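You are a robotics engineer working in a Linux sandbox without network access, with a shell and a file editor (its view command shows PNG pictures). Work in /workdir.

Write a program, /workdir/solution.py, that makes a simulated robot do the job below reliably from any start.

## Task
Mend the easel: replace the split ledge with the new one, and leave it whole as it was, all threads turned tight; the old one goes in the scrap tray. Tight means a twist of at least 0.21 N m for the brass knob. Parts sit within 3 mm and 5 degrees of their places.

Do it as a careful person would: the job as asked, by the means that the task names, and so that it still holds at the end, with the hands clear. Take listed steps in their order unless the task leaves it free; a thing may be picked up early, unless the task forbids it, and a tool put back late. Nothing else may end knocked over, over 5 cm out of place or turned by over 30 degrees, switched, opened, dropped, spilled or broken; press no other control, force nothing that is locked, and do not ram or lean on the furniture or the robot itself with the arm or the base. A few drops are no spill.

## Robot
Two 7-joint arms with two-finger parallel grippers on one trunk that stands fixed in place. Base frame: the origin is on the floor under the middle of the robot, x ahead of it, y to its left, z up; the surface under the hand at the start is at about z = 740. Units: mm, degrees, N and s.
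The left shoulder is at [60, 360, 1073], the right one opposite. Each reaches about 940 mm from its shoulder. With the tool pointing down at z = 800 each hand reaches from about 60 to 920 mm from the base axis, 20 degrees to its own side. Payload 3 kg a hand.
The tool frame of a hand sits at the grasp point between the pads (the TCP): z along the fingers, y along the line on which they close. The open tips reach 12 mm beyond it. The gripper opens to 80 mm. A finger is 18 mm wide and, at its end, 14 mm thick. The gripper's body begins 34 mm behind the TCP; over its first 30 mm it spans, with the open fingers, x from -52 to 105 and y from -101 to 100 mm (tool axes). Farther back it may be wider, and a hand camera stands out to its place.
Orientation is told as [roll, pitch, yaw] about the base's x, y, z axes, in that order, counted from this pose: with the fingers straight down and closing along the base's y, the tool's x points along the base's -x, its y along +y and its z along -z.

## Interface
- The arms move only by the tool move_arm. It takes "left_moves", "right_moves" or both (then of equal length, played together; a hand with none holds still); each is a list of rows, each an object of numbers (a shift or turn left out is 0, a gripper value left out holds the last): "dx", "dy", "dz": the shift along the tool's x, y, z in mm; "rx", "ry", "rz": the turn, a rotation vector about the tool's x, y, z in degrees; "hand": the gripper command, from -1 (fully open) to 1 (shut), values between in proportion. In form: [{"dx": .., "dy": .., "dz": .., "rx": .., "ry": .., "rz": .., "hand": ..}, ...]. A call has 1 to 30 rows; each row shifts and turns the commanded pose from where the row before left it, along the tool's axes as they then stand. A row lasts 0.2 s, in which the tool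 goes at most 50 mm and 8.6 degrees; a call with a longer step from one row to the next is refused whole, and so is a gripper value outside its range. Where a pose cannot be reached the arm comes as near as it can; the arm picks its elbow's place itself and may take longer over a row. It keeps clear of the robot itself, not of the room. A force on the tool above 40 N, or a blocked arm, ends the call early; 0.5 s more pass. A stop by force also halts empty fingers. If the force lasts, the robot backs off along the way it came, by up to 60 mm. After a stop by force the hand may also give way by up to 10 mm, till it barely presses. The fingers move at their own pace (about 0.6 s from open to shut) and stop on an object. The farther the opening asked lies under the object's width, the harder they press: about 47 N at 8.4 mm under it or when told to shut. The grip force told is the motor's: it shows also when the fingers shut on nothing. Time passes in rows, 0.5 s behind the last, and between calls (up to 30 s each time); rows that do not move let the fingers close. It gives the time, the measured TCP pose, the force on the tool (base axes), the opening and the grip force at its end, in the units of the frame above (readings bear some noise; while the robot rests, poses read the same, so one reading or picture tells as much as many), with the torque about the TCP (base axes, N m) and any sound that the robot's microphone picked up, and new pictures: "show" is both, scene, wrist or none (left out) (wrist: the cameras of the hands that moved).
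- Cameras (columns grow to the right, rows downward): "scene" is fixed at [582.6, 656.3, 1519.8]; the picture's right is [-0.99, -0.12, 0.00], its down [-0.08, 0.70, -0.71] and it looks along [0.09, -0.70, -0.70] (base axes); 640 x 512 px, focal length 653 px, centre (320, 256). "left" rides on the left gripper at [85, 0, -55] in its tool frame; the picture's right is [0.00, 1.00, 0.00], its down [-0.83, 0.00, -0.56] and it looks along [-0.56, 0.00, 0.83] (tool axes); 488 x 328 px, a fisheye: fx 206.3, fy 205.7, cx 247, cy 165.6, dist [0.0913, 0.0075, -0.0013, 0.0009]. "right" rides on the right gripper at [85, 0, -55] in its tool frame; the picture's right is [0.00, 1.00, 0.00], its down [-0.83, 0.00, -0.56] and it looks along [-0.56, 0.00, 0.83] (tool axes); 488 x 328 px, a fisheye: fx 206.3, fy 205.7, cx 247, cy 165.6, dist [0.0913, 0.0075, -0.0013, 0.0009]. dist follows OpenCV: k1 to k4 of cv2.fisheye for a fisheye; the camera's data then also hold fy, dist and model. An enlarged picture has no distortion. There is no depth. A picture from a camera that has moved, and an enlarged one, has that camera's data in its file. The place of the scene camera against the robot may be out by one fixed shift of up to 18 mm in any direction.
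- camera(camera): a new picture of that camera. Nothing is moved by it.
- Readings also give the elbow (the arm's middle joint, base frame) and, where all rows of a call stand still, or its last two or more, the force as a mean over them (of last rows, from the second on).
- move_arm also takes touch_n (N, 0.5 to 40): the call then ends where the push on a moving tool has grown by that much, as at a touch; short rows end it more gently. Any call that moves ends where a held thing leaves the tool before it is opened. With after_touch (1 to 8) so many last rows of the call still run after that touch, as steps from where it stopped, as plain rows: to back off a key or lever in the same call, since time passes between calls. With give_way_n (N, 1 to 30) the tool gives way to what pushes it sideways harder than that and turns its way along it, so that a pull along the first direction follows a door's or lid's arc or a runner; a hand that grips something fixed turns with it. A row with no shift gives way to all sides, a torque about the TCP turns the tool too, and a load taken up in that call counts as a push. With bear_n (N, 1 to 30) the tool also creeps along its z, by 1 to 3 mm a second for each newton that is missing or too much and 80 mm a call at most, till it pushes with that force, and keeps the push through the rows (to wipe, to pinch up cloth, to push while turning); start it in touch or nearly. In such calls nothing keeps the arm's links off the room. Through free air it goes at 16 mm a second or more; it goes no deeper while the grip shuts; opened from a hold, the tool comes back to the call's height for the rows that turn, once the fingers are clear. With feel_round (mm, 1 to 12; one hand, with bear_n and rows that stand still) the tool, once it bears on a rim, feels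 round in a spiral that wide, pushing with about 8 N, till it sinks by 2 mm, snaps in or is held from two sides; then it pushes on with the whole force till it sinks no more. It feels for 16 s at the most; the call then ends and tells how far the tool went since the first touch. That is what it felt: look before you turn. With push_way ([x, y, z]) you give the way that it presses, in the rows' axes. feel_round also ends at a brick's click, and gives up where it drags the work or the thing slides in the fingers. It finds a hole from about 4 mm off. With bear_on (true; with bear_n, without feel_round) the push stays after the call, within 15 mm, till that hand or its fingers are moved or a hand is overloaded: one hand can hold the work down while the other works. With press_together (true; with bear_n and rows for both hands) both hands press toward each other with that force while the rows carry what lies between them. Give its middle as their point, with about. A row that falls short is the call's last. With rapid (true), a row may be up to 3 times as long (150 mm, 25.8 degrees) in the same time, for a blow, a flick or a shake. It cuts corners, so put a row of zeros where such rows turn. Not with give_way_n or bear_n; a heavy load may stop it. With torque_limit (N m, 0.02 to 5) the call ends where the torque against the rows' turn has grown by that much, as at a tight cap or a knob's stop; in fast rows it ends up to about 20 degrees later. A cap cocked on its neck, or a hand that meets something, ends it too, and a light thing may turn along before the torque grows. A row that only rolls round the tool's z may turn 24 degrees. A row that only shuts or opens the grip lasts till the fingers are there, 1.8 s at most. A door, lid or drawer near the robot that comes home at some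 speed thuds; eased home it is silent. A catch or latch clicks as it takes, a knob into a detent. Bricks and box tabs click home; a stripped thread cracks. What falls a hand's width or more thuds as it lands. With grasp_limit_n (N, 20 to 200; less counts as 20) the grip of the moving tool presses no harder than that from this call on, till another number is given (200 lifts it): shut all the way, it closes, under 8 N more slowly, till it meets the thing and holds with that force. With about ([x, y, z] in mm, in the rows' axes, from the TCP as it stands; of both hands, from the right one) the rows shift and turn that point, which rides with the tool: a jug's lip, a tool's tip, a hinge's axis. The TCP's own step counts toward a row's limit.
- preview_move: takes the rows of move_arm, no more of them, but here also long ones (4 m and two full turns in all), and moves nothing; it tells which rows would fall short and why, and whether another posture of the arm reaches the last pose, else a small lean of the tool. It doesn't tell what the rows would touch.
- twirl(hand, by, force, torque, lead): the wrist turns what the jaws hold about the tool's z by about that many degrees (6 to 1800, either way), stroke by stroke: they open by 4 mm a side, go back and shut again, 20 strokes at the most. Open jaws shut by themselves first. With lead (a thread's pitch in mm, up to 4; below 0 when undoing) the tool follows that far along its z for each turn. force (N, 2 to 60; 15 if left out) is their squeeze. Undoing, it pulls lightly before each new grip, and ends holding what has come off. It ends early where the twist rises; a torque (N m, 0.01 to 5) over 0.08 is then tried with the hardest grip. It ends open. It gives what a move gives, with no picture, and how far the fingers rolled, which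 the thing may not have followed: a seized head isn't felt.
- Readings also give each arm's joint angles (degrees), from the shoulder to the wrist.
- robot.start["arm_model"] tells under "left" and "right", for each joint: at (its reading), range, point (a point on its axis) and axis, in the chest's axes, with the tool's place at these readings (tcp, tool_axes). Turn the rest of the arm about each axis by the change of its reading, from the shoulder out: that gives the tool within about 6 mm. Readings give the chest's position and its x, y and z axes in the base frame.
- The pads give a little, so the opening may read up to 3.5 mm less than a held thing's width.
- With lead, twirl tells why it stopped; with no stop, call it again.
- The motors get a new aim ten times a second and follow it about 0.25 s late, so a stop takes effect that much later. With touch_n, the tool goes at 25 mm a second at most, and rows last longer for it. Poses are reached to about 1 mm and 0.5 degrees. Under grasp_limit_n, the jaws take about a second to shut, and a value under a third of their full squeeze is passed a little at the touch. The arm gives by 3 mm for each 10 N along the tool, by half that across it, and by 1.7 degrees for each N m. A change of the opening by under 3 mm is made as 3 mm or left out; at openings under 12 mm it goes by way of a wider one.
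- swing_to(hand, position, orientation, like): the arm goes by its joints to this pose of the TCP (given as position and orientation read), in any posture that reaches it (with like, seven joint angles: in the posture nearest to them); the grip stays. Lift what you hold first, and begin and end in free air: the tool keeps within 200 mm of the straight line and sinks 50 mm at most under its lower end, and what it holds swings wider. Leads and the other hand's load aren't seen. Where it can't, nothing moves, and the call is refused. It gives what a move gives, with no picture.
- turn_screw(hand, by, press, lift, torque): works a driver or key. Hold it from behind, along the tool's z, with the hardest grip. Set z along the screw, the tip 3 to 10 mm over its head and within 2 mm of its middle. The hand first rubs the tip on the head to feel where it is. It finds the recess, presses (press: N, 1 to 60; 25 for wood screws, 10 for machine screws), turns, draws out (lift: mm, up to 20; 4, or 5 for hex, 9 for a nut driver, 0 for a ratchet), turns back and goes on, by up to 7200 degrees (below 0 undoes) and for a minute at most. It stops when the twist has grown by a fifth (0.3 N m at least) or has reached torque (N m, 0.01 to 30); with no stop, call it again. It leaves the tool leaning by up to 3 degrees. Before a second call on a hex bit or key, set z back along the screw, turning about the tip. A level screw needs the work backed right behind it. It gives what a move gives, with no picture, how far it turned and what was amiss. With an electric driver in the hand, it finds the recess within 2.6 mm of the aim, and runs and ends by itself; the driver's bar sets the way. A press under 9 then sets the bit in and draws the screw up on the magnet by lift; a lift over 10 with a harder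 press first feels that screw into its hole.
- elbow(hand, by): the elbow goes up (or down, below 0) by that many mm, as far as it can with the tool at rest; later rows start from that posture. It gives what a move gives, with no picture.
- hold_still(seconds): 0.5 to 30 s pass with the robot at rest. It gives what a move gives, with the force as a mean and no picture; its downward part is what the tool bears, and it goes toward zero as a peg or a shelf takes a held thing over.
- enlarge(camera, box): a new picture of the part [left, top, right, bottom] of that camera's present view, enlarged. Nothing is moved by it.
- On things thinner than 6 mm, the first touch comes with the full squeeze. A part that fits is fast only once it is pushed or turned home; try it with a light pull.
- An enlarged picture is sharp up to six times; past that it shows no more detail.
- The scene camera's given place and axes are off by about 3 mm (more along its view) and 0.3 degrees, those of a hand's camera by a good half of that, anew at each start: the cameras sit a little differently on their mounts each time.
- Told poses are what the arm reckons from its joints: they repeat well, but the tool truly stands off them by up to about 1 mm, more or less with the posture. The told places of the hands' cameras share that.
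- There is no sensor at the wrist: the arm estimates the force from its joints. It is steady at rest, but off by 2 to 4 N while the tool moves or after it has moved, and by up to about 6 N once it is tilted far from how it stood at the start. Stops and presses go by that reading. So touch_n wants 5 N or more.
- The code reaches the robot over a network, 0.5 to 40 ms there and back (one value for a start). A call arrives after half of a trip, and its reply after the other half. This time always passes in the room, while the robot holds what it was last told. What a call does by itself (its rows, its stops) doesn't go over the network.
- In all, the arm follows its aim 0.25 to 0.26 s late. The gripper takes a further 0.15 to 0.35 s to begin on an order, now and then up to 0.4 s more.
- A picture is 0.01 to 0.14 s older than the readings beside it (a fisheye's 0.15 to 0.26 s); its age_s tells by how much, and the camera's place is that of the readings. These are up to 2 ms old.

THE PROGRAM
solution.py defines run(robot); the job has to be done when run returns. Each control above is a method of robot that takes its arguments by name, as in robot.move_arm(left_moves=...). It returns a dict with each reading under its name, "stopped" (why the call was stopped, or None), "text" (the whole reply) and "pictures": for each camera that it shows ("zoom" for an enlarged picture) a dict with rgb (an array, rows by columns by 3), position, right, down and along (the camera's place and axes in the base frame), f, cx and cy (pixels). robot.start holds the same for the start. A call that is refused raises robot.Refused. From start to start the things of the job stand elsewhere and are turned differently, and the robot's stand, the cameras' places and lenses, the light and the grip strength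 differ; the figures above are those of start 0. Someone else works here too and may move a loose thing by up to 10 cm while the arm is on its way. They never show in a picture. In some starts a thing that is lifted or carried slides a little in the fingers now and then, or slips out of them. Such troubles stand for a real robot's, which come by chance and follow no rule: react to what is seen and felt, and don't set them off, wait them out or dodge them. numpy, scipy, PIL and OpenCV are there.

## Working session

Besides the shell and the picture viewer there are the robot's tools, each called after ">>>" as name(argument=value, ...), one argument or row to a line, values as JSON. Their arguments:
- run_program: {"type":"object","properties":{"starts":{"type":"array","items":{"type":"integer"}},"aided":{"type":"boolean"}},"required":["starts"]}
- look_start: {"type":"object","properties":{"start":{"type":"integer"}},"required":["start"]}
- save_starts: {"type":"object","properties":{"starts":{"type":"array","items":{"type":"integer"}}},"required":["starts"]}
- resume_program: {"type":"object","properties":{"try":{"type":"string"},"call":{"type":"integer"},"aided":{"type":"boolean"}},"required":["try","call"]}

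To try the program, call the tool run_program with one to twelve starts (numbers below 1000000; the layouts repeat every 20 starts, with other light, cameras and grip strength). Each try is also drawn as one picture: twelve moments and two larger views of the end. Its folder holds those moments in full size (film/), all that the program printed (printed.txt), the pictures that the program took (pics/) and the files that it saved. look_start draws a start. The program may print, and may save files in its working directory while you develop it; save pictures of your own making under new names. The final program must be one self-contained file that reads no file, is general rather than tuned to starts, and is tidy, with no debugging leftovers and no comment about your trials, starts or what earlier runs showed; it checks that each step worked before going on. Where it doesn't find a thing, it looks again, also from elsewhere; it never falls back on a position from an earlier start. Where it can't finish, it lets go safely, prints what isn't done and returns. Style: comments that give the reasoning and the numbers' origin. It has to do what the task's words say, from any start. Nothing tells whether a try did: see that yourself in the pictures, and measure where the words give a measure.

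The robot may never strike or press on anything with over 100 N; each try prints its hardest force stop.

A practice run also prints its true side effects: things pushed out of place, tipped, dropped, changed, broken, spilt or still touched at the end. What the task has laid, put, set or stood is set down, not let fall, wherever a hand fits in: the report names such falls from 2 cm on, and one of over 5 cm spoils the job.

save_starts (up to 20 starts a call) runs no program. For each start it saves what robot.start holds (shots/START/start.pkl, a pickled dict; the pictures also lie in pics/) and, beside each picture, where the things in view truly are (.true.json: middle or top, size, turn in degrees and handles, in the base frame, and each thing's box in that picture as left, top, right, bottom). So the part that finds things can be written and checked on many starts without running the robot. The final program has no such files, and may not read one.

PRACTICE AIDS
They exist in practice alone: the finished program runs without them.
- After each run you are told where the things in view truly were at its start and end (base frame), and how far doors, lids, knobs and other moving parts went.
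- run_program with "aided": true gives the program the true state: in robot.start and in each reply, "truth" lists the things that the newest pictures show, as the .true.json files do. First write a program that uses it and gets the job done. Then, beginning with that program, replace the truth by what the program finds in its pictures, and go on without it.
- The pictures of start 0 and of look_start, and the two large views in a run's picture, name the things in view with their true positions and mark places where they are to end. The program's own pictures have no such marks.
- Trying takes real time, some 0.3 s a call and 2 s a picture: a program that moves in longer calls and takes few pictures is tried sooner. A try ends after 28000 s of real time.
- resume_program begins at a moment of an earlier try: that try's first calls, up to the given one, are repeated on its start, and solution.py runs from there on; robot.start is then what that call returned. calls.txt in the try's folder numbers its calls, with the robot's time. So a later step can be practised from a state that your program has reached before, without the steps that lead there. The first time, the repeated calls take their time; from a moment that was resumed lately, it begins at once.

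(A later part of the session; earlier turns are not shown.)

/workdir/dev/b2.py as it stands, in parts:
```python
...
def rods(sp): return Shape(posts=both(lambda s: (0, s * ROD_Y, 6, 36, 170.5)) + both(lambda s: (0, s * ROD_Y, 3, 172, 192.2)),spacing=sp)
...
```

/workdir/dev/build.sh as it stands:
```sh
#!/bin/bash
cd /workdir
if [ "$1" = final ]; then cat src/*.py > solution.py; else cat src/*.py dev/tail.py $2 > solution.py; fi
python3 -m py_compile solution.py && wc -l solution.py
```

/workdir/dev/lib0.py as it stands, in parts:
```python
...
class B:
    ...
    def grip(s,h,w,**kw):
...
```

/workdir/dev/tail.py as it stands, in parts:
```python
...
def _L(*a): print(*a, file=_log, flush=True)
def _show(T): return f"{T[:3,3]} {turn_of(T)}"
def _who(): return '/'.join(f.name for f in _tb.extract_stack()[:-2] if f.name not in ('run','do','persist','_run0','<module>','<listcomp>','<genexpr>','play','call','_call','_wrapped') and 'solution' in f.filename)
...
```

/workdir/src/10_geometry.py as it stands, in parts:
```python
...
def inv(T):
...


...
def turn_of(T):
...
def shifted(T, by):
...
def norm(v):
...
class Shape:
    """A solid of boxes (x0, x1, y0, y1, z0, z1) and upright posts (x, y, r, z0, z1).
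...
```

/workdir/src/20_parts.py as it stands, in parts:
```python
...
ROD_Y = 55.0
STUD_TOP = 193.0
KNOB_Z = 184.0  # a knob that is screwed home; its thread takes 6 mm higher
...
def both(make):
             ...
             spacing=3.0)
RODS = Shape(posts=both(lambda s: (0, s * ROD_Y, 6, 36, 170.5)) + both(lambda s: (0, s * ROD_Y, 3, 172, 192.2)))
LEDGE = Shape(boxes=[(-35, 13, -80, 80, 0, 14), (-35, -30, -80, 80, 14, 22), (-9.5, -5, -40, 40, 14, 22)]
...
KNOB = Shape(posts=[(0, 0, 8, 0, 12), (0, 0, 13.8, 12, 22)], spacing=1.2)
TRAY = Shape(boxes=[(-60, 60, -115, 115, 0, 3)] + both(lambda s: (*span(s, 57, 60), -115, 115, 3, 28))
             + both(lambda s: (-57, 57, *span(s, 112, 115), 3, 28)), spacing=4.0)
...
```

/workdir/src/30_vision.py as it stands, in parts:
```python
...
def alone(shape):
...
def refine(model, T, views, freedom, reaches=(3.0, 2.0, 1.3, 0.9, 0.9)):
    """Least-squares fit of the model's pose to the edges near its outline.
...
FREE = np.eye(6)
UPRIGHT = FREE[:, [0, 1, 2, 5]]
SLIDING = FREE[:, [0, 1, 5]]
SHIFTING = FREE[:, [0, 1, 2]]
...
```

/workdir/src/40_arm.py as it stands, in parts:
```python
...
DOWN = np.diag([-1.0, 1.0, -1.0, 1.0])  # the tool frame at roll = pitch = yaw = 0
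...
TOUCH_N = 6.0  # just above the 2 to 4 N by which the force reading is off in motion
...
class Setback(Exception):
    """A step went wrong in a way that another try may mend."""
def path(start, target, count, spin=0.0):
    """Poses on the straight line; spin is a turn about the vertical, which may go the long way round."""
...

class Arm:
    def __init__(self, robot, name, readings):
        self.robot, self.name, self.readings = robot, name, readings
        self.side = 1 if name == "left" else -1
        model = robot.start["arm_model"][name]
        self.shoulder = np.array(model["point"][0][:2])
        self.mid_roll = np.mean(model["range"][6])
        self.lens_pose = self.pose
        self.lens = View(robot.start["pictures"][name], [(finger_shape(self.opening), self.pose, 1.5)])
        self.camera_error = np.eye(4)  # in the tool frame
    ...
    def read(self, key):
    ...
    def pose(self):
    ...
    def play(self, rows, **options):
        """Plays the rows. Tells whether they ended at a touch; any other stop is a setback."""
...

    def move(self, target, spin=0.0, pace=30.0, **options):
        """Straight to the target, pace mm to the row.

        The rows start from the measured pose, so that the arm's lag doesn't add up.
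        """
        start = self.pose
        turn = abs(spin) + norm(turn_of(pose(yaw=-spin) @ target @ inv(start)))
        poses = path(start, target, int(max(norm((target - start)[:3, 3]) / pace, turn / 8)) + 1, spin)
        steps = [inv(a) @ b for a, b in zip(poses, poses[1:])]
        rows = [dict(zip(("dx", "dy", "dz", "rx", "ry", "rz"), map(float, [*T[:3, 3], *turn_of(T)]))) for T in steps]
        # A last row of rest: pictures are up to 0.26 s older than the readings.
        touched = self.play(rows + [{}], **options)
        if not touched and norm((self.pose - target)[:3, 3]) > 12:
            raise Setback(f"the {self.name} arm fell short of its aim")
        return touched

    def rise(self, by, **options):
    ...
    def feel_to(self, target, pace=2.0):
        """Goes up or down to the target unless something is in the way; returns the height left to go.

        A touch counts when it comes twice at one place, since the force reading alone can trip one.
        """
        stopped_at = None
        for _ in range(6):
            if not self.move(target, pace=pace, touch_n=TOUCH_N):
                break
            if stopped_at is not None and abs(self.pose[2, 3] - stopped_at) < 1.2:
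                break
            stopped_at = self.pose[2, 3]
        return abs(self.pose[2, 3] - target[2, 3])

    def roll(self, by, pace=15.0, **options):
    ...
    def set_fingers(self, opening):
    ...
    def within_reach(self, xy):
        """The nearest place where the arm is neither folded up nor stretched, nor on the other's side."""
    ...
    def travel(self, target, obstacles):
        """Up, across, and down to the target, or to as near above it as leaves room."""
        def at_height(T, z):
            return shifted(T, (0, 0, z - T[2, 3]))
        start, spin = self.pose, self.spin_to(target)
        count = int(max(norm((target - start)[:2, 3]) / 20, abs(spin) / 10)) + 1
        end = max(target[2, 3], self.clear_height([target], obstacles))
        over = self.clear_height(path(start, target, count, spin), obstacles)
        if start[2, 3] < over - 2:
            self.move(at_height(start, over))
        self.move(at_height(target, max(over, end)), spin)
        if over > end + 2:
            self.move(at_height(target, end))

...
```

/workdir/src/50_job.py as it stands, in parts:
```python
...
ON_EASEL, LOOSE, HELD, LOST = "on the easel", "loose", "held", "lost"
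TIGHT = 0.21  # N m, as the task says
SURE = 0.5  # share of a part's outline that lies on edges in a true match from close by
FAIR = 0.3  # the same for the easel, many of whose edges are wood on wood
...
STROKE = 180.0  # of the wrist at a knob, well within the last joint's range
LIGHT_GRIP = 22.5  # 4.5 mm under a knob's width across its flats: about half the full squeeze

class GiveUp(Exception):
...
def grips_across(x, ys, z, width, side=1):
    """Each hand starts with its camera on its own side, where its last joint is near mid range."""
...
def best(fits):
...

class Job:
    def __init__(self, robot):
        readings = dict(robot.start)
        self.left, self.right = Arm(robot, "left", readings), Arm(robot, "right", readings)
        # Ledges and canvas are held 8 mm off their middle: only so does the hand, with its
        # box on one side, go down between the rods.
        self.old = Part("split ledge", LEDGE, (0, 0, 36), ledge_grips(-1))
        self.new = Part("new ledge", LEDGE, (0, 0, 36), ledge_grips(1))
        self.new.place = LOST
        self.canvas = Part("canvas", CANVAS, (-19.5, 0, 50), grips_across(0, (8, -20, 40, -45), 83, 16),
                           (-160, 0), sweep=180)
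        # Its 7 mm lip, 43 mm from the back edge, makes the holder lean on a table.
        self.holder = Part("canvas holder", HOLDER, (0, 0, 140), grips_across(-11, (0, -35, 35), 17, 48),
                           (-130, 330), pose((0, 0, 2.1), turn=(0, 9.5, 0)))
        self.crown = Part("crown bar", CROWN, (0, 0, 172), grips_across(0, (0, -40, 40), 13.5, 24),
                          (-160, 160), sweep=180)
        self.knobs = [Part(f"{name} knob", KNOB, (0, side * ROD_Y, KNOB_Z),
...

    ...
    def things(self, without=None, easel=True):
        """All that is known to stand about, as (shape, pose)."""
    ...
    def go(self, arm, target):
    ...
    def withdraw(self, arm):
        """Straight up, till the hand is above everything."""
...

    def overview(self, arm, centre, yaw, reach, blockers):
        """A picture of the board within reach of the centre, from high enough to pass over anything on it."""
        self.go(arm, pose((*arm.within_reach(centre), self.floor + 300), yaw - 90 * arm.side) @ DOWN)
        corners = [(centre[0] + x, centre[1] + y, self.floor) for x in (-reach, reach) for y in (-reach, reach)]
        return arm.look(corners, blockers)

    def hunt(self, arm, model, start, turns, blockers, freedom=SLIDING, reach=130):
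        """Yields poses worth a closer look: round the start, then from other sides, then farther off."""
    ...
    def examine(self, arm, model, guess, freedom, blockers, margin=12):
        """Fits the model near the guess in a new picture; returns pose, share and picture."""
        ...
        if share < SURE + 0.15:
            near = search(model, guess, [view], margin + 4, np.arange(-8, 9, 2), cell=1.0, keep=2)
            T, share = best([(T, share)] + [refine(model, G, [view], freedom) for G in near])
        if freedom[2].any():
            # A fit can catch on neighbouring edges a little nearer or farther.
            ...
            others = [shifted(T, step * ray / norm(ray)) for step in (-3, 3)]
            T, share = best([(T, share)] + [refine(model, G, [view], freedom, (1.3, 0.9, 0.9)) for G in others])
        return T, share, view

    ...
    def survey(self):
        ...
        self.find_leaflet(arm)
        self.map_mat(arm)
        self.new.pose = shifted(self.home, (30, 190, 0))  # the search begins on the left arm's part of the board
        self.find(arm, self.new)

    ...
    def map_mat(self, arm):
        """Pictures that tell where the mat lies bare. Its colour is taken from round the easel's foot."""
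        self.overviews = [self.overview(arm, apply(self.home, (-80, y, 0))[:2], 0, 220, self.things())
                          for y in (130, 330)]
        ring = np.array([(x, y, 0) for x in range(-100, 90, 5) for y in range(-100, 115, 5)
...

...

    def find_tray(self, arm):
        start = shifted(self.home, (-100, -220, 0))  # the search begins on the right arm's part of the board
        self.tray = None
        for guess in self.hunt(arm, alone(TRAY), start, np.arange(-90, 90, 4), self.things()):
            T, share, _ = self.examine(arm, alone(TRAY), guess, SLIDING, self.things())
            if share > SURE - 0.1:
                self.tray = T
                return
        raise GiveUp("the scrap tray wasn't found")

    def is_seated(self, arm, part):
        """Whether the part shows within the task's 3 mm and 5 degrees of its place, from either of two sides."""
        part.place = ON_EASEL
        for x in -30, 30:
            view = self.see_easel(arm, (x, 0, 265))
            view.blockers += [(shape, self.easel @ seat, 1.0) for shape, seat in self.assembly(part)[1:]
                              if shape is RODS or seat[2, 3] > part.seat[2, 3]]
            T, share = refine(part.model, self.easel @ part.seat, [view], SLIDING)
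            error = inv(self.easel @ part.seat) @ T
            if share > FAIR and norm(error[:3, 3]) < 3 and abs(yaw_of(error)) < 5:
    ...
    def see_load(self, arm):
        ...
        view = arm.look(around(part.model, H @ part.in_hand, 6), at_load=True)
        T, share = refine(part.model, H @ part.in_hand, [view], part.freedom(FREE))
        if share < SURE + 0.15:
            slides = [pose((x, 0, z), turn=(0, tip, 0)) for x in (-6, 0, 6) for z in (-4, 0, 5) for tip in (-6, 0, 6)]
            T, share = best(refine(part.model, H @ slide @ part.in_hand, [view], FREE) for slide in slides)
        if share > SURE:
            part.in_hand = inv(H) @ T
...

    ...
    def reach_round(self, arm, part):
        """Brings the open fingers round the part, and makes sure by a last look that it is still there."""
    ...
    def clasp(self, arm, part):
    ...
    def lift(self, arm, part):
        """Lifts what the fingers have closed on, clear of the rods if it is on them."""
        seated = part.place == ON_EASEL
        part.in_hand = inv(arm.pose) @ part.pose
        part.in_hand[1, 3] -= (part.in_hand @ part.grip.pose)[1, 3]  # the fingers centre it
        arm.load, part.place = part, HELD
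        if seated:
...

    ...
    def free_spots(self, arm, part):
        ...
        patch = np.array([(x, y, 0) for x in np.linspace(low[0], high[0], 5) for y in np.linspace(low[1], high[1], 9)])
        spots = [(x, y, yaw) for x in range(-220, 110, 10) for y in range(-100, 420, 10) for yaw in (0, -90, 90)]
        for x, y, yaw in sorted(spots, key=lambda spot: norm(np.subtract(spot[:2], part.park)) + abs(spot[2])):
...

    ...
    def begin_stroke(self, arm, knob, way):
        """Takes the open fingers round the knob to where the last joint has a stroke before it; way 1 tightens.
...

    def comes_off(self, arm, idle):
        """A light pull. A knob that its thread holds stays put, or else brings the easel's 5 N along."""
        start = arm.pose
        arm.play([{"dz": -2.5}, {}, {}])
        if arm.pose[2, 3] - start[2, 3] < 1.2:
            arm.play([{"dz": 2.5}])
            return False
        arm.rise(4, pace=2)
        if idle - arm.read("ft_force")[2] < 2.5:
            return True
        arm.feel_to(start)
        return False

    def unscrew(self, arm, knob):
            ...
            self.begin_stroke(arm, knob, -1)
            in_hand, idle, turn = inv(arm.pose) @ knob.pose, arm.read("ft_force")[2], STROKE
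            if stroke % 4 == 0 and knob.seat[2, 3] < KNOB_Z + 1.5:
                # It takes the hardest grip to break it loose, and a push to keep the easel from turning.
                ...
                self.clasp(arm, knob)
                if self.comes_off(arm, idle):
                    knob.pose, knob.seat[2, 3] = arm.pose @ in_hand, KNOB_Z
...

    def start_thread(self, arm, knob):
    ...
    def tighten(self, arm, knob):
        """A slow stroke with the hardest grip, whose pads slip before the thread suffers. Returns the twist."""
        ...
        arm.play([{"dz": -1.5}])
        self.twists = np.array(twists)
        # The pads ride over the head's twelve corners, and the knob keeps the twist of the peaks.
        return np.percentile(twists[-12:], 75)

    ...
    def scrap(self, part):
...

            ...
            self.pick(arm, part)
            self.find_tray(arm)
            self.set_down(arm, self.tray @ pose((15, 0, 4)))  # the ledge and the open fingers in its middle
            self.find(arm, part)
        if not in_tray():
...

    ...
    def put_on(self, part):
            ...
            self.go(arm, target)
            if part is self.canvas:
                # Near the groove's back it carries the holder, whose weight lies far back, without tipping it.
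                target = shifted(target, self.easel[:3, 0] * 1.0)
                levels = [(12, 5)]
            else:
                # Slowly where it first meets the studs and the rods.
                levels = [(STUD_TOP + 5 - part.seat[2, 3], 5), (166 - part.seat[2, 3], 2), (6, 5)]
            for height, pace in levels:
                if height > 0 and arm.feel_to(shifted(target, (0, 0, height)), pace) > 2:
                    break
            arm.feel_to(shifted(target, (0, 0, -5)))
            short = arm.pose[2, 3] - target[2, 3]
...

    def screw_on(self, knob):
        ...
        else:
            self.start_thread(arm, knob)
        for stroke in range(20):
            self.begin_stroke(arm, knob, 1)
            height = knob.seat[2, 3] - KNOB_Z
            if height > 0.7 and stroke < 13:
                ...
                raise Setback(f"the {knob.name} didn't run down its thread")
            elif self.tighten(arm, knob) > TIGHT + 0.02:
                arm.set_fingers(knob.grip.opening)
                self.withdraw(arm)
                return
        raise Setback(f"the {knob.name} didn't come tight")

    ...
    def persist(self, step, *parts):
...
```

View /workdir/start0/pics/000_scene.png

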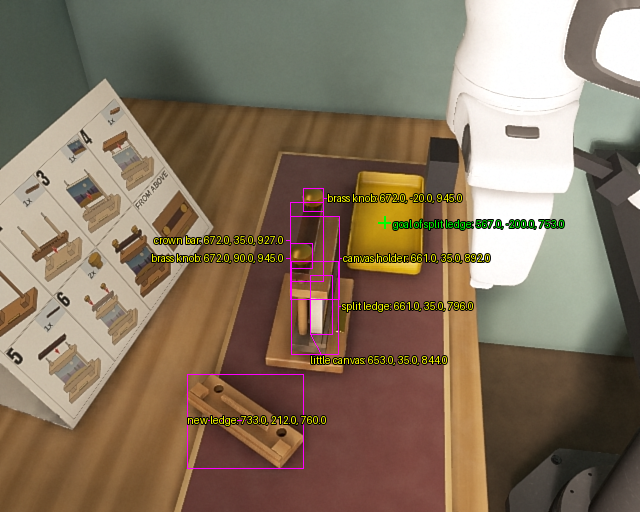

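```bash
cd /workdir && cat dev/tail.py; cat dev/l.py; ls runs; ls runs/* | head -60; cat dev/shelf3.py; sed -n 1,200p dev/shelf.py
```

```text
# ===== development logging =====
import time as _time, sys as _sys, pickle as _pickle, traceback as _tb
np.set_printoptions(precision=2, suppress=True, linewidth=200)
_log = open('log.txt', 'w'); _S = dict(n=0, t=0, pic=0, fits=[], truth=None)
def _L(*a): print(*a, file=_log, flush=True)
def _show(T): return f"{T[:3,3]} {turn_of(T)}"
def _who(): return '/'.join(f.name for f in _tb.extract_stack()[:-2] if f.name not in ('run','do','persist','_run0','<module>','<listcomp>','<genexpr>','play','call','_call','_wrapped') and 'solution' in f.filename)
_call0 = Arm.call
def _call(self, control, **kw):
    _S['n'] += 1
    stop = _call0(self, control, **kw)
    _S['text'] = self.readings['text']
    r = self.readings
    if control == 'enlarge':
        _L(f"#{_S['n']} look {self.name} {kw['box']} {_who()}")
    else:
        o = {k: v for k, v in kw.items() if not k.endswith('_moves') and k != 'hand'}
        ex = [l for l in r['text'].split('\n') if not l.startswith(('left','right','chest','time','stop','hardest'))]
        _L(f"#{_S['n']} {r['time']:.0f}s {self.name[0]} {_who()} {o or ''} {self.read('position')} {self.read('orientation')} F{self.read('ft_force')} Tz {self.read('wrist_torque')[2]} w{self.read('gripper_width')} g{self.read('grip_force')} q7 {self.read('joint angles')[6]:.0f}", ('STOP ' + stop[:110]) if stop else '', ex or '')
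    return stop
Arm.call = _call
_names = {id(v): k for k, v in list(globals().items()) if isinstance(v, Shape)}
def _name(model): return 'EASEL' if len(model) > 1 else _names.get(id(model[0][0]), '?')
_refine0 = refine
def refine(model, T, views, freedom, *a):
    out = _refine0(model, T, views, freedom, *a)
    v = views[0]
    if not hasattr(v, 'n'):
        v.n = _S['n']; cv2.imwrite(f'v{v.n:04d}.png', v.rgb[..., ::-1])
    _S['fits'].append(dict(n=v.n, model=[(_names.get(id(s)), o) for s, o in model], T0=T, T=out[0], share=out[1], frame=v.frame, focal=v.focal, centre=v.centre,
                           blockers=[(_names.get(id(s)) or s.boxes, B, m) for s, B, m in v.blockers], freedom=freedom))
    _L(f"      fit v{v.n} {_name(model)} {_show(out[0])} share {out[1]:.2f} moved {(out[0]-T)[:3,3]}")
    return out
def _wrap(name):
    f = getattr(Job, name)
    def _wrapped(self, *a, **k):
        _L('==', name, *[getattr(x, 'name', '') for x in a])
        try: return f(self, *a, **k)
        except Exception as e: _L('!!', name, repr(e)); 'fell short' in repr(e) and _L([l for l in _S['text'].split(chr(10)) if 'reach' in l or 'angles' in l]); raise
        finally:
            if name in ('calibrate', 'settle_height'): _L('   camera', _show(a[0].camera_error), 'easel', _show(self.easel))
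            if name == 'see_load' and a[0].load: _L('   in hand', _show(a[0].load.in_hand @ a[0].load.grip.pose))
            if name == 'tighten': _L('   twist', getattr(self, 'twists', None))
            if name == 'screw_on': print('twist', getattr(self, 'twists', [])[-12:])
    setattr(Job, name, _wrapped)
for _n in ('survey', 'calibrate', 'settle_height', 'take_off', 'scrap', 'put_on', 'screw_on', 'tighten', 'see_load', 'park', 'is_seated', 'find_leaflet'): _wrap(_n)
_run0 = run
def run(robot):
    t0 = _time.time()
    try: _run0(robot)
    finally:
        _pickle.dump(_S['fits'], open('fits.pkl', 'wb')); print('real', round(_time.time() - t0), 'cpu', round(_time.process_time()), 'calls', _S['n'])
import sys,re
# usage: l.py run from to : log lines, only the best fit of each view and model
L=open(f'/workdir/runs/{sys.argv[1]}/log.txt').read().split('\n'); a=int(sys.argv[2]) if len(sys.argv)>2 else 0; b=int(sys.argv[3]) if len(sys.argv)>3 else 1e9
n=0;buf={}
def flush():
    for k,(s,l,c) in buf.items(): print(re.sub(r'\s+',' ',l).replace('[ ','[').replace(' ]',']').join(['    ','']),f'({c})')
    buf.clear()
for l in L:
    m=re.match(r'#(\d+)',l)
    if m: n=int(m[1])
    if not a<=n<=b: continue
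    m=re.match(r'\s+fit (v\d+ \S+) .* share (\S+)',l)
    if m:
        s,l0,c=buf.get(m[1],(-1,'',0)); buf[m[1]]=(float(m[2]),l,c+1) if float(m[2])>s else (s,l0,c+1); continue
    flush()
    if ' look ' in l: continue
    l=re.sub(r'(?<=[lr] )(\S+/)(\S+/\S+/\S+)',r'\2',l); l=re.sub(r'\s+',' ',l).replace('[ ','[').replace(' ]',']').replace("{'touch_n': 6.0}","T").replace('stopped in ','').replace(' (left hand)','').replace('the force on the tool changed by as much as was asked','touch')
    print(l[:190])
flush()
002_start1
003_start1
004_start1
005_start1
005_start8
006_start1
007_start1
008_start8
009_start8
010_start8
011_start8
012_start8
013_start14
013_start4
013_start5
014_start14
014_start4
014_start5
014_start8
015_start14
015_start4
015_start5
015_start8
016_start0
016_start14
016_start2
016_start4
016_start5
016_start7
017_start11
017_start15
017_start18
017_start2
017_start7
017_start9
018_start11
018_start18
018_start2
018_start9
019_start2
runs/002_start1:
calls.txt
film
film.png
pics
printed.txt
solution.py

runs/003_start1:
calls.txt
film
film.png
pics
printed.txt
solution.py

runs/004_start1:
calls.txt
film
film.png
pics
printed.txt
solution.py

runs/005_start1:
calls.txt
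film
film.png
pics
printed.txt
solution.py

runs/005_start8:
calls.txt
film
film.png
pics
printed.txt
solution.py

runs/006_start1:
calls.txt
film
film.png
pics
printed.txt
solution.py

runs/007_start1:
calls.txt
film
film.png
pics
printed.txt
solution.py

runs/008_start8:
calls.txt
film
film.png
from shelf2 import *
def trial(s,rx,q3,oz,first=1020,ry=-300):
    E=ES[s];q=np.array(pickle.load(open(f'/workdir/shots/{s}/start.pkl','rb'))['right_joint angles']);a=fk(q)[0][7];W=[clear(q,E)[0]]
    def go(x,y,z,y0=90,y1=90):
        nonlocal q
        q,w=move(q,(E[0]+x,E[1]+y,749+z),y0,y1,E,8);W.append(w)
    q,w=move(q,(a[0],a[1],first),0,0,E,6);W.append(w)
    go(rx,ry,226,0,90);go(rx,ry,140);go(rx,ry,226);go(0,0,270)
    if q3 is not None: like=q.copy();like[0]+=q[2]-q3;like[2]=q3;q=swing(q,like)
    go(-20,-8,241);go(-100,-220,oz);go(-100,-235,30);go(-100,-235,100);go(rx,ry,140)
    return W
for rx,q3,oz in (-100,None,300),(-100,25,230),(40,25,230),(40,None,200):
    R=np.array([trial(s,rx,q3,oz) for s in range(20)]);print(rx,q3,oz,R.min(0),R.argmin(0))
import pickle,numpy as np,sys
from scipy.spatial.transform import Rotation as Rot
from scipy.optimize import least_squares
np.set_printoptions(precision=0,suppress=True,linewidth=170)
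m=pickle.load(open('/workdir/shots/1/start.pkl','rb'))['arm_model']['right']
def fk(q,m=m):
    R=np.eye(3);t=np.zeros(3);pts=[];ax=[]
    for i in range(7):
        p=np.array(m['point'][i]);a=np.array(m['axis'][i]);a=a/np.linalg.norm(a)
        pts.append(R@p+t);ax.append(R@a)
        r=Rot.from_rotvec(a*np.radians(q[i]-m['at'][i])).as_matrix()
        t=R@(p-r@p)+t;R=R@r
    pts.append(R@np.array(m['tcp'])+t)
    return np.array(pts)+[0,0,1073],np.array(ax),R@np.array(m['tool_axes']).T
def clear(q,E,s0=78,r=55):
    P,A,_=fk(q); s=np.linspace(0,384-s0,40); C=P[4]-s[:,None]*A[4]
    C=np.vstack([C,P[3]+60*A[3],P[3]-60*A[3]])
    d=np.c_[np.maximum(C[:,0]-(E[0]-287),0),np.maximum(C[:,1]-(E[1]-381),0),np.maximum(np.maximum(1475-C[:,2],C[:,2]-1493),0)]
    d=np.linalg.norm(d,axis=1)-r;k=d.argmin();return round(d[k]),C[k],k
def ik(at,q1,q0=None):
    def f(x):
        P,A,R=fk([q1,*x,0]);return np.r_[P[7]-at,100*R[:2,2]]
    b=np.degrees(np.arctan2(at[1]+360,at[0]-60))
    r=least_squares(f,q0 or [0,b-q1,120,0,60]);return [q1,*r.x,0]
if __name__=='__main__':
    for q in ([-2.0,-34.1,18.6,138.9,10.7,74.3,-27.3],[0.4,-24.4,9.9,144.1,5.1,60.0,-83.2],[-15.9,-30.4,16.8,142.6,9.5,67.0,-79.2],[-9.4,-28.3,9.5,145.9,5.2,62.2,-93.4],[-7.5,-7.3,16.3,128.1,2.9,58.8,-83.0],[-9.7,-8.9,17.7,129.6,3.0,58.5,-83.5]):
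        print(clear(q,(672,35)))
    print('start 2');
    for q1 in (10,20,30,40,50,60): print(q1,clear(ik((477,-172,1042),q1),(572,35)))
    for s in range(20):
        d=pickle.load(open(f'/workdir/shots/{s}/start.pkl','rb'))
        E=[(672,35),(672,35),(572,35),(672,35),(722,-15),(472,-15),(572,-15),(522,35),(672,35),(522,35),(572,-15),(722,35),(622,35),(672,-15),(522,35),(572,35),(522,35),(622,35),(622,-15),(622,35)][s]
        print(s,clear(d['right_joint angles'],E),end='; ')
    print()
    for ex in (472,522,572,672,722):
        for dy,z in ((-220,1049),(-220,950),(-220,870),(-235,780),(-300,889),(-140,990),(0,1020)):
            at=(ex-100,35+dy,z);print(ex,dy,z,[(q1,clear(ik(at,q1),(ex,35))[0]) for q1 in (-40,-20,0,20,40,60)])
```

```bash
cd /workdir/dev && cat shelf2.py | head -40; sed -i 's/^for rx,q3,oz in .*/for rx,q3,oz in (-100,None,150),(-100,None,200),(-100,None,230):/' shelf3.py && timeout 550 python3 shelf3.py
```

```text
from shelf import *
DOWN=np.diag([-1.,1,-1])
def goal(yaw): return Rot.from_euler('z',yaw,degrees=True).as_matrix()@DOWN
def step(q,at,R):
    for _ in range(4):
        P,A,Rq=fk(q); J=np.vstack([np.cross(A,P[7]-P[:7]).T,300*A.T])
        e=np.r_[at-P[7],300*Rot.from_matrix(R@Rq.T).as_rotvec()]
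        q=q+np.degrees(np.linalg.pinv(J)@e)
    return q
def move(q,at,yaw0,yaw,E,n=14):
    a=fk(q)[0][7];worst=1e9
    for t in np.linspace(0,1,n)[1:]:
        q=step(q,a+t*(np.array(at)-a),goal(yaw0+t*(yaw-yaw0)));worst=min(worst,clear(q,E)[0])
    return q,worst
def swing(q,like):
    P,A,R=fk(q);at=P[7]
    for _ in range(60):
        P,A,Rq=fk(q); J=np.vstack([np.cross(A,P[7]-P[:7]).T,300*A.T]);n=np.linalg.svd(J)[2][-1]
        q=step(q+n*np.clip(n@(like-q),-4,4),at,R)
    return q
ES=[(672,35),(672,35),(572,35),(672,35),(722,-15),(472,-15),(572,-15),(522,35),(672,35),(522,35),(572,-15),(722,35),(622,35),(672,-15),(522,35),(572,35),(522,35),(622,35),(622,-15),(622,35)]
if __name__=='__main__':
    print('unblocked',clear([42.0,-8.4,-14.3,140.2,-2.3,48.1,-60.6],(572,35)),clear([34.3,-1.5,-21.4,152.2,-1.6,29.1,-75.8],(572,35)))
    q=np.array([48.0,17.7,-10.6,106.9,3.5,55.4,-54.5]); print('check',move(q,(472,-144,994),90,90,(572,35)),'blocked',move(q,(477,-172,1042),90,90,(572,35)))
    for s in range(20):
        E=ES[s];q0=np.array(pickle.load(open(f'/workdir/shots/{s}/start.pkl','rb'))['right_joint angles']);out=[]
        a=fk(q0)[0][7]
        q0,w1=move(q0,(a[0],a[1],1020),0,0,E);q0,w2=move(q0,(E[0]-100,E[1]-300,1020),0,90,E);q0,w3=move(q0,(E[0]-100,E[1]-300,889),90,90,E)
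        q0,w4=move(q0,(E[0]-100,E[1]-300,975),90,90,E);q0,w5=move(q0,(E[0],E[1],1020),90,90,E)
        for q3 in (None,25,-60,-90):
            q=q0.copy()
            if q3 is not None: like=q.copy();like[0]+=q[2]-q3;like[2]=q3;q=swing(q,like)
            qs=q.copy();W=[]
            for x,y,z in (-20,-8,245),(-100,-180,245),(-100,-180,140),(-100,-235,30),(-100,-300,140):
                q,w=move(q,(E[0]+x,E[1]+y,749+z),90,90,E);W.append(w)
            out.append(f'{q3}: {min(W)} {qs[:3]}->{q[:3]}')
        print(s,E,'first',w1,w2,w3,w4,w5,'|',' | '.join(out))
-100 None 150 [ 2  8 15 16 16 16 43 18 19 22 18] [ 2 15  0 16  2  9  5  5  5  5 16]
-100 None 200 [ 2  8 15 16 16 16 43 15 17 22 18] [ 2 15  0 16  2  9  5 16  9  5 16]
-100 None 230 [ 2  8 15 16 16 16 43 15 15 22 18] [ 2 15  0 16  2  9  5 16 16  5 16]
```

```bash
cd /workdir && grep -n "put_on\b.*canvas\|== put_on" runs/016_start0/log.txt | head; python3 dev/l.py 016_start0 | grep -n "put_on" | sed -n 1,200p | cut -c1-170 | grep -v "go/travel\|travel/move" | head -70
```

```text
611:== put_on new ledge
706:== put_on new ledge
760:== put_on canvas
802:== put_on canvas holder
844:== put_on crown bar
383:== put_on new ledge
426:#386 655s l put_on/feel_to/move T [650.7 45.5 974.8] [7.9 0.4 -86.2] F[-0.6 -0.2 -1.] Tz 0.04 w29.2 g47.0 q7 -46 
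427:#387 659s l put_on/feel_to/move T [650.2 45.4 946.1] [7.9 -0.1 -86.7] F[-1.5 1.3 -1.1] Tz -0.08 w29.2 g46.6 q7 -46 STOP row 17: touch; the commanded pose now l 
428:#388 660s l put_on/feel_to/move T [650.2 44.9 945.9] [7.9 -0.3 -86.6] F[-2.1 1.1 -1.3] Tz -0.08 w29.2 g46.5 q7 -46 STOP row 3: touch; the commanded pose now li 
429:#389 662s l put_on/feel_to/move T [649.7 44.4 944.6] [7.9 -0.2 -86.8] F[-3.9 2.2 -1.4] Tz -0.27 w29.2 g46.9 q7 -46 STOP row 4: touch; the commanded pose now li 
430:#390 663s l put_on/feel_to/move T [649.8 44.8 944.8] [7.9 -0.4 -86.7] F[-4. -0.9 -2.8] Tz -0.05 w29.2 g46.6 q7 -46 STOP row 3: touch; the commanded pose now li 
432:!! put_on Setback('the new ledge stopped +132 mm from the height of its seat')
434:== put_on new ledge
443:#398 676s l put_on/feel_to/move T [652.2 44.9 975.2] [0. 0. -86.7] F[-2.2 -0.1 -1.1] Tz 0.06 w29.2 g46.8 q7 -51 
444:#399 680s l put_on/feel_to/move T [652.5 45.9 943.6] [0.5 0. -86.6] F[0.7 2. -1.3] Tz -0.07 w29.2 g46.6 q7 -50 
445:#400 685s l put_on/feel_to/move T [651.9 45.7 818.6] [0.5 0. -86.7] F[-1.3 -0.6 0.8] Tz 0.06 w29.2 g46.5 q7 -47 
446:#401 687s l put_on/feel_to/move T [652.3 45.8 813.1] [0. 0.1 -86.2] F[0.5 -0.1 -1.2] Tz 0.0 w29.2 g46.2 q7 -47 STOP row 7: touch; the commanded pose now li 
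447:#402 688s l put_on/feel_to/move T [652.4 45.8 813.] [-0.1 0.1 -86.2] F[0.4 0.6 -0.6] Tz 0.08 w29.2 g46.1 q7 -47 STOP row 3: touch; the commanded pose now li 
448:#403 689s l put_on/let_go/set_fingers [652.3 45.8 812.9] [-0.1 0.1 -86.2] F[0.3 0.2 -1.1] Tz 0.09 w48.4 g0.0 q7 -47 
454:== put_on canvas
473:#422 722s l put_on/feel_to/move T [652.2 44.2 900.5] [-0.1 -0.6 -87.] F[-0.5 0.9 -1.7] Tz -0.08 w15.6 g47.7 q7 -50 
474:#423 722s l put_on/feel_to/move T [652.6 44.6 895.5] [-0.1 -0.6 -87.] F[0.2 -0.5 -1.2] Tz -0.09 w15.6 g46.9 q7 -50 
475:#424 725s l put_on/feel_to/move T [653.8 45.5 882.7] [0. 0. -87.] F[-0.9 0.7 -0.6] Tz -0.08 w15.6 g46.6 q7 -49 STOP row 10: touch; the commanded pose now l 
476:#425 726s l put_on/feel_to/move T [653.9 45.4 882.7] [0. 0. -87.] F[-1. 0.7 -0.6] Tz -0.08 w15.6 g46.6 q7 -49 STOP row 4: touch; the commanded pose now li 
477:#426 727s l put_on/let_go/set_fingers [653.9 45.4 882.6] [0. 0. -87.] F[-1.2 0.7 -0.8] Tz -0.06 w33.5 g0.0 q7 -49 
483:== put_on canvas holder
503:#446 760s l put_on/feel_to/move T [662. 37.9 965.9] [-0.7 0.9 -87.2] F[-1.2 -0.1 0.1] Tz -0.08 w47.2 g46.9 q7 -52 
504:#447 764s l put_on/feel_to/move T [661.8 37.4 933.2] [-0.7 0.4 -87.2] F[-0.5 -0.1 1.1] Tz -0.03 w47.2 g46.9 q7 -51 
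505:#448 766s l put_on/feel_to/move T [662. 37.8 913.2] [-0.7 0.4 -86.7] F[-1.9 1.7 0.5] Tz 0.05 w47.2 g47.2 q7 -50 
506:#449 768s l put_on/feel_to/move T [662.3 37.7 906.5] [-0.5 0.3 -87.1] F[-0.6 2.2 5.8] Tz 0.14 w47.2 g47.2 q7 -51 
507:#450 770s l put_on/let_go/set_fingers [662.2 37.8 906.4] [-0.6 0.3 -87.1] F[-1.5 1.6 0.8] Tz 0.11 w66.3 g0.0 q7 -51 
514:== put_on crown bar
534:#471 798s l put_on/feel_to/move T [671.4 37.9 961.6] [-0.1 -0.1 -86.6] F[1.4 1.5 -2.2] Tz -0.04 w23.0 g47.0 q7 -52 
535:#472 799s l put_on/feel_to/move T [671. 38.1 955.6] [-0.1 -0.1 -86.6] F[0.9 0.6 -0.1] Tz -0.11 w23.0 g47.1 q7 -51 STOP row 3: touch; the commanded pose now li 
536:#473 800s l put_on/feel_to/move T [672.5 38. 941.3] [0. -0.6 -86.7] F[0.5 1. 1.1] Tz -0.08 w23.0 g46.9 q7 -52 
537:#474 802s l put_on/feel_to/move T [672.6 38. 934.2] [0.2 0.2 -87.2] F[0.2 1.4 6.] Tz -0.09 w23.0 g47.1 q7 -51 
538:#475 803s l put_on/let_go/set_fingers [672.4 37.9 934.2] [0.2 0.2 -87.2] F[-1.2 0.7 1.] Tz -0.06 w42.1 g0.2 q7 -51 
```

```bash
cd /workdir && cp -r src /tmp/src_016 && python3 - <<'EOF'
import re
def sub(path, old, new, count=1):
    s = open(path).read()
    assert s.count(old) >= 1, (path, old)
    assert count != 1 or s.count(old) == 1, (path, old, s.count(old))
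    open(path, 'w').write(s.replace(old, new))

# parts
sub('src/20_parts.py', '''RODS = Shape(posts=both(lambda s: (0, s * ROD_Y, 6, 36, 170.5)) + both(lambda s: (0, s * ROD_Y, 3, 172, 192.2)))''',
'''# The rods are what parts are aimed at, so their outline is set closely, to weigh more in a fit.
RODS = Shape(posts=both(lambda s: (0, s * ROD_Y, 6, 36, 170.5)) + both(lambda s: (0, s * ROD_Y, 3, 172, 192.2)),
             spacing=0.8)''')

# arm
sub('src/40_arm.py', '''class Arm:
''', '''def rows_along(start, target, pace, spin=0.0):
    """The rows for that line: pace mm to the row, and just under the 8.6 degrees that a row may turn."""
    turn = abs(spin) + norm(turn_of(pose(yaw=-spin) @ target @ inv(start)))
    poses = path(start, target, int(max(norm((target - start)[:3, 3]) / pace, turn / 8)) + 1, spin)
    steps = [inv(a) @ b for a, b in zip(poses, poses[1:])]
    return [dict(zip(("dx", "dy", "dz", "rx", "ry", "rz"), map(float, [*T[:3, 3], *turn_of(T)]))) for T in steps]


def at_height(T, z):
    return shifted(T, (0, 0, z - T[2, 3]))


class Arm:
''')
sub('src/40_arm.py', '''    def move(self, target, spin=0.0, pace=30.0, **options):
        """Straight to the target, pace mm to the row.

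        The rows start from the measured pose, so that the arm's lag doesn't add up.
        """
        start = self.pose
        turn = abs(spin) + norm(turn_of(pose(yaw=-spin) @ target @ inv(start)))
        poses = path(start, target, int(max(norm((target - start)[:3, 3]) / pace, turn / 8)) + 1, spin)
        steps = [inv(a) @ b for a, b in zip(poses, poses[1:])]
        rows = [dict(zip(("dx", "dy", "dz", "rx", "ry", "rz"), map(float, [*T[:3, 3], *turn_of(T)]))) for T in steps]
        # A last row of rest: pictures are up to 0.26 s older than the readings.
''', '''    def move(self, target, spin=0.0, pace=30.0, via=None, **options):
        """Straight to the target, or by way of one other pose.

        The rows start from the measured pose, so that the arm's lag doesn't add up.
        """
        if via is None:
            rows = rows_along(self.pose, target, pace, spin)
        else:
            rows = rows_along(self.pose, via, pace) + rows_along(via, target, pace)
        # A last row of rest: pictures are up to 0.26 s older than the readings.
''')
sub('src/40_arm.py', '''        """Goes up or down to the target unless something is in the way; returns the height left to go.
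''', '''        """Lines up, then goes up or down to the target unless something is in the way; returns the height left.
''')
sub('src/40_arm.py', '''            if not self.move(target, pace=pace, touch_n=TOUCH_N):''',
 '''            if not self.move(target, pace=pace, via=at_height(target, self.pose[2, 3]), touch_n=TOUCH_N):''')
sub('src/40_arm.py', '''        def at_height(T, z):
            return shifted(T, (0, 0, z - T[2, 3]))
        start, spin''', '''        start, spin''')

J = 'src/50_job.py'
sub(J, '''LIGHT_GRIP = 22.5  # 4.5 mm under a knob's width across its flats: about half the full squeeze''',
 '''LIGHT_GRIP = 24.0  # 3 mm under a knob's width across its flats: about a third of the full squeeze''')
sub(J, "grips_across(0, (8, -20, 40, -45), 83, 16)", "grips_across(0, (8, -20, 40, -45), 70, 16)")
sub(J, '''    def overview(self, arm, centre, yaw, reach, blockers):
        """A picture of the board within reach of the centre, from high enough to pass over anything on it."""
        self.go(arm, pose((*arm.within_reach(centre), self.floor + 300), yaw - 90 * arm.side) @ DOWN)
''', '''    def hover(self, arm, centre, yaw=0):
        """Goes as high as has room. The right forearm works under a wall shelf; by then the easel is stripped."""
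        height = 300 if arm is self.left else 215
        self.go(arm, pose((*arm.within_reach(centre), self.floor + height), yaw - 90 * arm.side) @ DOWN)

    def overview(self, arm, centre, yaw, reach, blockers):
        """A picture of the board within reach of the centre, from above everything on it."""
        # The hand stays over the board, which is 860 mm long, and so clear of the walls.
        self.hover(arm, (centre[0], np.clip(centre[1], -330, 360)), yaw)
''')
sub(J, '''            T, share = best([(T, share)] + [refine(model, G, [view], freedom) for G in near])
''', '''            T, share = bettered((T, share), [refine(model, G, [view], freedom) for G in near])
''')
sub(J, '''            T, share = best([(T, share)] + [refine(model, G, [view], freedom, (1.3, 0.9, 0.9)) for G in others])
''', '''            T, share = bettered((T, share), [refine(model, G, [view], freedom, (1.3, 0.9, 0.9)) for G in others])
''')
sub(J, '''class Job:
''', '''def bettered(fit, others):
    """The fit where the thing was expected stands, unless another is better by more than chance."""
    other = best(others)
    return other if other[1] > fit[1] + 0.03 else fit


class Job:
''')
sub(J, '''        self.map_mat(arm)
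        self.new.pose''', '''        self.find_tray(arm)
        self.map_mat(arm)
        self.new.pose''')
sub(J, "for y in (130, 330)]", "for y in (-100, 130, 330)]")
sub(J, '''    def find_tray(self, arm):
        start = shifted(self.home, (-100, -220, 0))  # the search begins on the right arm's part of the board
        self.tray = None
        for guess in self.hunt(arm, alone(TRAY), start, np.arange(-90, 90, 4), self.things()):
            T, share, _ = self.examine(arm, alone(TRAY), guess, SLIDING, self.things())
            if share > SURE - 0.1:
                self.tray = T
                return
        raise GiveUp("the scrap tray wasn't found")
''', '''    def find_tray(self, arm):
        """Looks where the tray was last; the first search begins on the right arm's part of the board."""
        others = [(shape, T) for shape, T in self.things() if shape is not TRAY]

        def guesses():
            start = self.tray
            if start is None:
                start = shifted(self.home, (-100, -220, 0))
            else:
                self.hover(arm, start[:2, 3])
                yield start
            yield from self.hunt(arm, alone(TRAY), start, np.arange(-90, 90, 4), others)
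        for guess in guesses():
            T, share, _ = self.examine(arm, alone(TRAY), guess, SLIDING, others)
            if share > (FAIR if arm.load else SURE - 0.1):
                self.tray = T
                return
        raise GiveUp("the scrap tray wasn't found")
''')
sub(J, '''        T, share = refine(part.model, H @ part.in_hand, [view], part.freedom(FREE))
        if share < SURE + 0.15:
            slides = [pose((x, 0, z), turn=(0, tip, 0)) for x in (-6, 0, 6) for z in (-4, 0, 5) for tip in (-6, 0, 6)]
            T, share = best(refine(part.model, H @ slide @ part.in_hand, [view], FREE) for slide in slides)
''', '''        # Between flat pads it can only shift, and tip about the line on which they close.
        freedom = part.freedom(np.column_stack([SHIFTING, np.r_[0, 0, 0, H[:3, 1]]]))
        T, share = refine(part.model, H @ part.in_hand, [view], freedom)
        if share < SURE + 0.15:
            slides = [pose((x, 0, z), turn=(0, tip, 0)) for x in (-6, 0, 6) for z in (-4, 0, 5, 10)
                      for tip in ((0,) if part.shape is KNOB else (-6, 0, 6))]
            T, share = bettered((T, share), [refine(part.model, H @ slide @ part.in_hand, [view], freedom)
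                                             for slide in slides])
''')
sub(J, '''        part.in_hand = inv(arm.pose) @ part.pose
        part.in_hand[1, 3] -= (part.in_hand @ part.grip.pose)[1, 3]  # the fingers centre it
''', '''        x, _, z = (inv(arm.pose) @ part.pose @ part.grip.pose)[:3, 3]
        part.in_hand = pose((x, 0, z)) @ inv(part.grip.pose)  # the fingers centre and square it
''')
sub(J, "for y in range(-100, 420, 10) for yaw", "for y in range(-320, 420, 10) for yaw")
sub(J, '''            if part is self.canvas:
                # Near the groove's back it carries the holder, whose weight lies far back, without tipping it.
                target = shifted(target, self.easel[:3, 0] * 1.0)
                levels = [(12, 5)]
            else:
                # Slowly where it first meets the studs and the rods.
                levels = [(STUD_TOP + 5 - part.seat[2, 3], 5), (166 - part.seat[2, 3], 2), (6, 5)]
            for height, pace in levels:
                if height > 0 and arm.feel_to(shifted(target, (0, 0, height)), pace) > 2:
                    break
''', '''            # Slowly where it first meets the groove, or the studs and the rods.
            if part is self.canvas:
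                levels = [(12, 5), (4, 2)]
            else:
                levels = [(STUD_TOP + 5 - part.seat[2, 3], 5), (166 - part.seat[2, 3], 2), (6, 5)]
            for height, pace in levels:
                if height > 0 and arm.feel_to(shifted(target, (0, 0, height)), pace) > 2:
                    break
            if part is self.canvas:
                # Near the groove's back it carries the holder, whose weight lies far back, without tipping it.
                target = shifted(target, self.easel[:3, 0] * 1.0)
''')
sub(J, '''        self.twists = np.array(twists)
''', '')
sub(J, '''            self.start_thread(arm, knob)
        for stroke in range(20):
''', '''            self.start_thread(arm, knob)
        firm = 0
        for stroke in range(24):
''')
sub(J, '''            elif self.tighten(arm, knob) > TIGHT + 0.02:
                arm.set_fingers(knob.grip.opening)
                self.withdraw(arm)
                return
''', '''            else:
                # The torque reading wanders by 0.1 N m, so it takes two strokes in a row to be believed.
                firm = firm + 1 if self.tighten(arm, knob) > TIGHT + 0.02 else 0
            if firm == 2:
                arm.set_fingers(knob.grip.opening)
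                self.withdraw(arm)
                return
''')
EOF
cat dev/x_shelf.py | head -40; ls dev
```

```text
def run(robot):
    job = Job(robot); arm = job.right; left = job.left
    job.home = job.easel = pose((572, 35, BOARD_Z)); job.new.place = LOST
    arm.rise(-100)
    arm.move(job.home @ pose((60, -300, 140), 0) @ DOWN)
    print(arm.read('joint angles').tolist(), arm.read('elbow'))
    for at, z in ((560, 60, 1250), (-0.4, -1, 0)), ((330, 20, 1300), (-0.1, -1, -0.2)), ((600, 0, 1480), (-0.6, -1, -0.5)):
        z = np.array(z) / norm(z); x = np.array([0, 0, -1.]); x = x - z * (x @ z); x /= norm(x)
        R = np.c_[x, np.cross(z, x), z] @ DOWN[:3, :3]
        try:
            robot.swing_to(hand='left', position=list(at), orientation=Rotation.from_matrix(R).as_euler('xyz', degrees=True).tolist())
        except robot.Refused as e: print(e); continue
        robot.hold_still(seconds=0.5)
        robot.enlarge(camera='left', box=[104, 20, 390, 306])
b1.py
b2.py
build.sh
e1.py
e2.py
e3.py
e4.py
e5.py
e6.py
e7.py
e8.py
e9.py
f.py
fk.py
l.py
lib0.py
m.png
m.py
only_survey.py
scenes0.png
scenes12.png
scenes18.png
scenes6.png
shelf.py
shelf2.py
shelf3.py
t1.py
t10.py
t11.py
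t2.py
t3.py
t4.py
t5.py
t6.py
t7.py
t8.py
t9.py
tail.py
tri.py
v.py
x_elbow.py
x_shelf.py
```

```bash
cd /workdir && python3 - <<'EOF'
def sub(path, old, new):
    s = open(path).read()
    assert s.count(old) == 1, (path, old, s.count(old))
    open(path, 'w').write(s.replace(old, new))
J = 'src/50_job.py'
sub(J, '''        # The hand stays over the board, which is 860 mm long, and so clear of the walls.
        self.hover(arm, (centre[0], np.clip(centre[1], -330, 360)), yaw)
''', '''        self.hover(arm, centre, yaw)
''')
sub(J, '''        """Goes as high as has room. The right forearm works under a wall shelf; by then the easel is stripped."""
        height = 300 if arm is self.left else 215
        self.go(arm, pose((*arm.within_reach(centre), self.floor + height), yaw - 90 * arm.side) @ DOWN)
''', '''        """Takes the hand high over the board, but not over its ends (430 mm from the easel), where walls stand.

        The right forearm works under a wall shelf, so that hand only just clears the stripped easel.
        """
        xy = arm.within_reach((centre[0], np.clip(centre[1], self.home[1, 3] - 330, self.home[1, 3] + 330)))
        self.go(arm, pose((*xy, self.floor + (300 if arm is self.left else 215)), yaw - 90 * arm.side) @ DOWN)
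''')
sub(J, '''    def comes_off(self, arm, idle):
        """A light pull. A knob that its thread holds stays put, or else brings the easel's 5 N along."""
        start = arm.pose
        arm.play([{"dz": -2.5}, {}, {}])
        if arm.pose[2, 3] - start[2, 3] < 1.2:
            arm.play([{"dz": 2.5}])
            return False
        arm.rise(4, pace=2)
        if idle - arm.read("ft_force")[2] < 2.5:
            return True
        arm.feel_to(start)
        return False
''', '''    def comes_off(self, arm, knob):
        """A light pull. A knob that its thread holds stays put, or else brings the crown bar along."""
        start = arm.pose
        arm.play([{"dz": -2.5}, {}, {}])
        if arm.pose[2, 3] - start[2, 3] < 0.9:
            arm.play([{"dz": 2.5}])
            return False
        arm.move(shifted(start, (0, 0, 8)), pace=2)
        seat = self.easel @ self.crown.seat
        knobs = [(KNOB, shifted(knob.pose, (0, 0, 8)))]
        knobs += [(KNOB, self.easel @ other.seat) for other in self.knobs if other is not knob and other.place == ON_EASEL]
        T, share, _ = self.examine(arm, self.crown.model, shifted(seat, (0, 0, 2)), UPRIGHT, knobs, 6)
        if share > FAIR and T[2, 3] - seat[2, 3] < 2:
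            return True
        arm.feel_to(start)
        return False
''')
sub(J, '''            in_hand, idle, turn = inv(arm.pose) @ knob.pose, arm.read("ft_force")[2], STROKE
''', '''            in_hand, turn = inv(arm.pose) @ knob.pose, STROKE
''')
sub(J, "self.comes_off(arm, idle)", "self.comes_off(arm, knob)")
T='dev/tail.py'
sub(T, '''    r = self.readings
''', '''    r = self.readings
    if 'tighten' in _who(): _S.setdefault('tz', []).append(float(self.read('wrist_torque')[2]))
''')
sub(T, '''        try: return f(self, *a, **k)
''', '''        if name == 'tighten': _S['tz'] = []
        try:
            _S['ret'] = None; _S['ret'] = ret = f(self, *a, **k); return ret
''')
sub(T, '''            if name == 'tighten': _L('   twist', getattr(self, 'twists', None))
            if name == 'screw_on': print('twist', getattr(self, 'twists', [])[-12:])
''', '''            if name == 'tighten':
                tz = np.array(_S['tz']); tw = tz[8:-1] - tz[:6].mean(); _L('   twist', tw)
                _S.setdefault('tws', []).append(f"{_S['ret'] or 0:.2f}/{tw.mean():.2f}({len(tw)})")
            if name == 'screw_on': print('twist', *_S.pop('tws', []))
''')
EOF
cat > dev/x_off.py <<'EOF'
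def _probe(self, arm, knob):
    start = arm.pose; f0 = arm.read('ft_force')[2]
    arm.play([{"dz": -2.5}, {}, {}]); r1 = arm.pose[2,3]-start[2,3]; f1 = arm.read('ft_force')[2]
    arm.move(shifted(start, (0, 0, 8)), pace=2); r2 = arm.pose[2,3]-start[2,3]; f2 = arm.read('ft_force')[2]
    seat = self.easel @ self.crown.seat
    knobs = [(KNOB, shifted(knob.pose, (0, 0, 8)))]
    knobs += [(KNOB, self.easel @ other.seat) for other in self.knobs if other is not knob and other.place == ON_EASEL]
    T, share, view = self.examine(arm, self.crown.model, shifted(seat, (0, 0, 2)), UPRIGHT, knobs, 6)
    tr = {t['name']: t for t in arm.readings.get('truth', [])} if isinstance(arm.readings.get('truth'), list) else arm.readings.get('truth')
    print(f"{knob.name} v{view.n} h {knob.seat[2,3]-KNOB_Z:.1f} rise {r1:.1f} {r2:.1f} F {f0:.1f} {f1:.1f} {f2:.1f} crown {(T-seat)[:3,3]} share {share:.2f}", 'true', tr.get('crown bar', {}).get('centre') if tr else None)
    if share > FAIR and T[2, 3] - seat[2, 3] < 2 and knob.seat[2,3] > KNOB_Z + 4: return True
    arm.feel_to(start)
    return False
Job.comes_off = _probe
import inspect, textwrap
def unscrew(self, arm, knob):
    self.reach_round(arm, knob)
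    for stroke in range(24):
        self.begin_stroke(arm, knob, -1)
        in_hand, turn = inv(arm.pose) @ knob.pose, STROKE
        if stroke % 4 == 0 and knob.seat[2, 3] < KNOB_Z + 1.5:
            self.clasp(arm, knob)
            arm.play([{"dz": 2}] + [{"rz": -6}] * 8 + [{"dz": -2}])
            turn -= 48
        arm.set_fingers(LIGHT_GRIP)
        arm.roll(-turn)
        if knob.seat[2, 3] > KNOB_Z + 4.5 or stroke > 11 or stroke in (4, 8):
            self.clasp(arm, knob)
            if self.comes_off(arm, knob):
                knob.pose, knob.seat[2, 3] = arm.pose @ in_hand, KNOB_Z
                self.lift(arm, knob)
                return
    raise Setback(f"the {knob.name} didn't come off")
Job.unscrew = unscrew
def do(self):
    self.persist(self.survey); print('tray', _show(self.tray))
    for k in self.knobs: self.persist(self.take_off, k)
Job.do = do
EOF
dev/build.sh dev dev/x_off.py
```

```text
1452 solution.py
```

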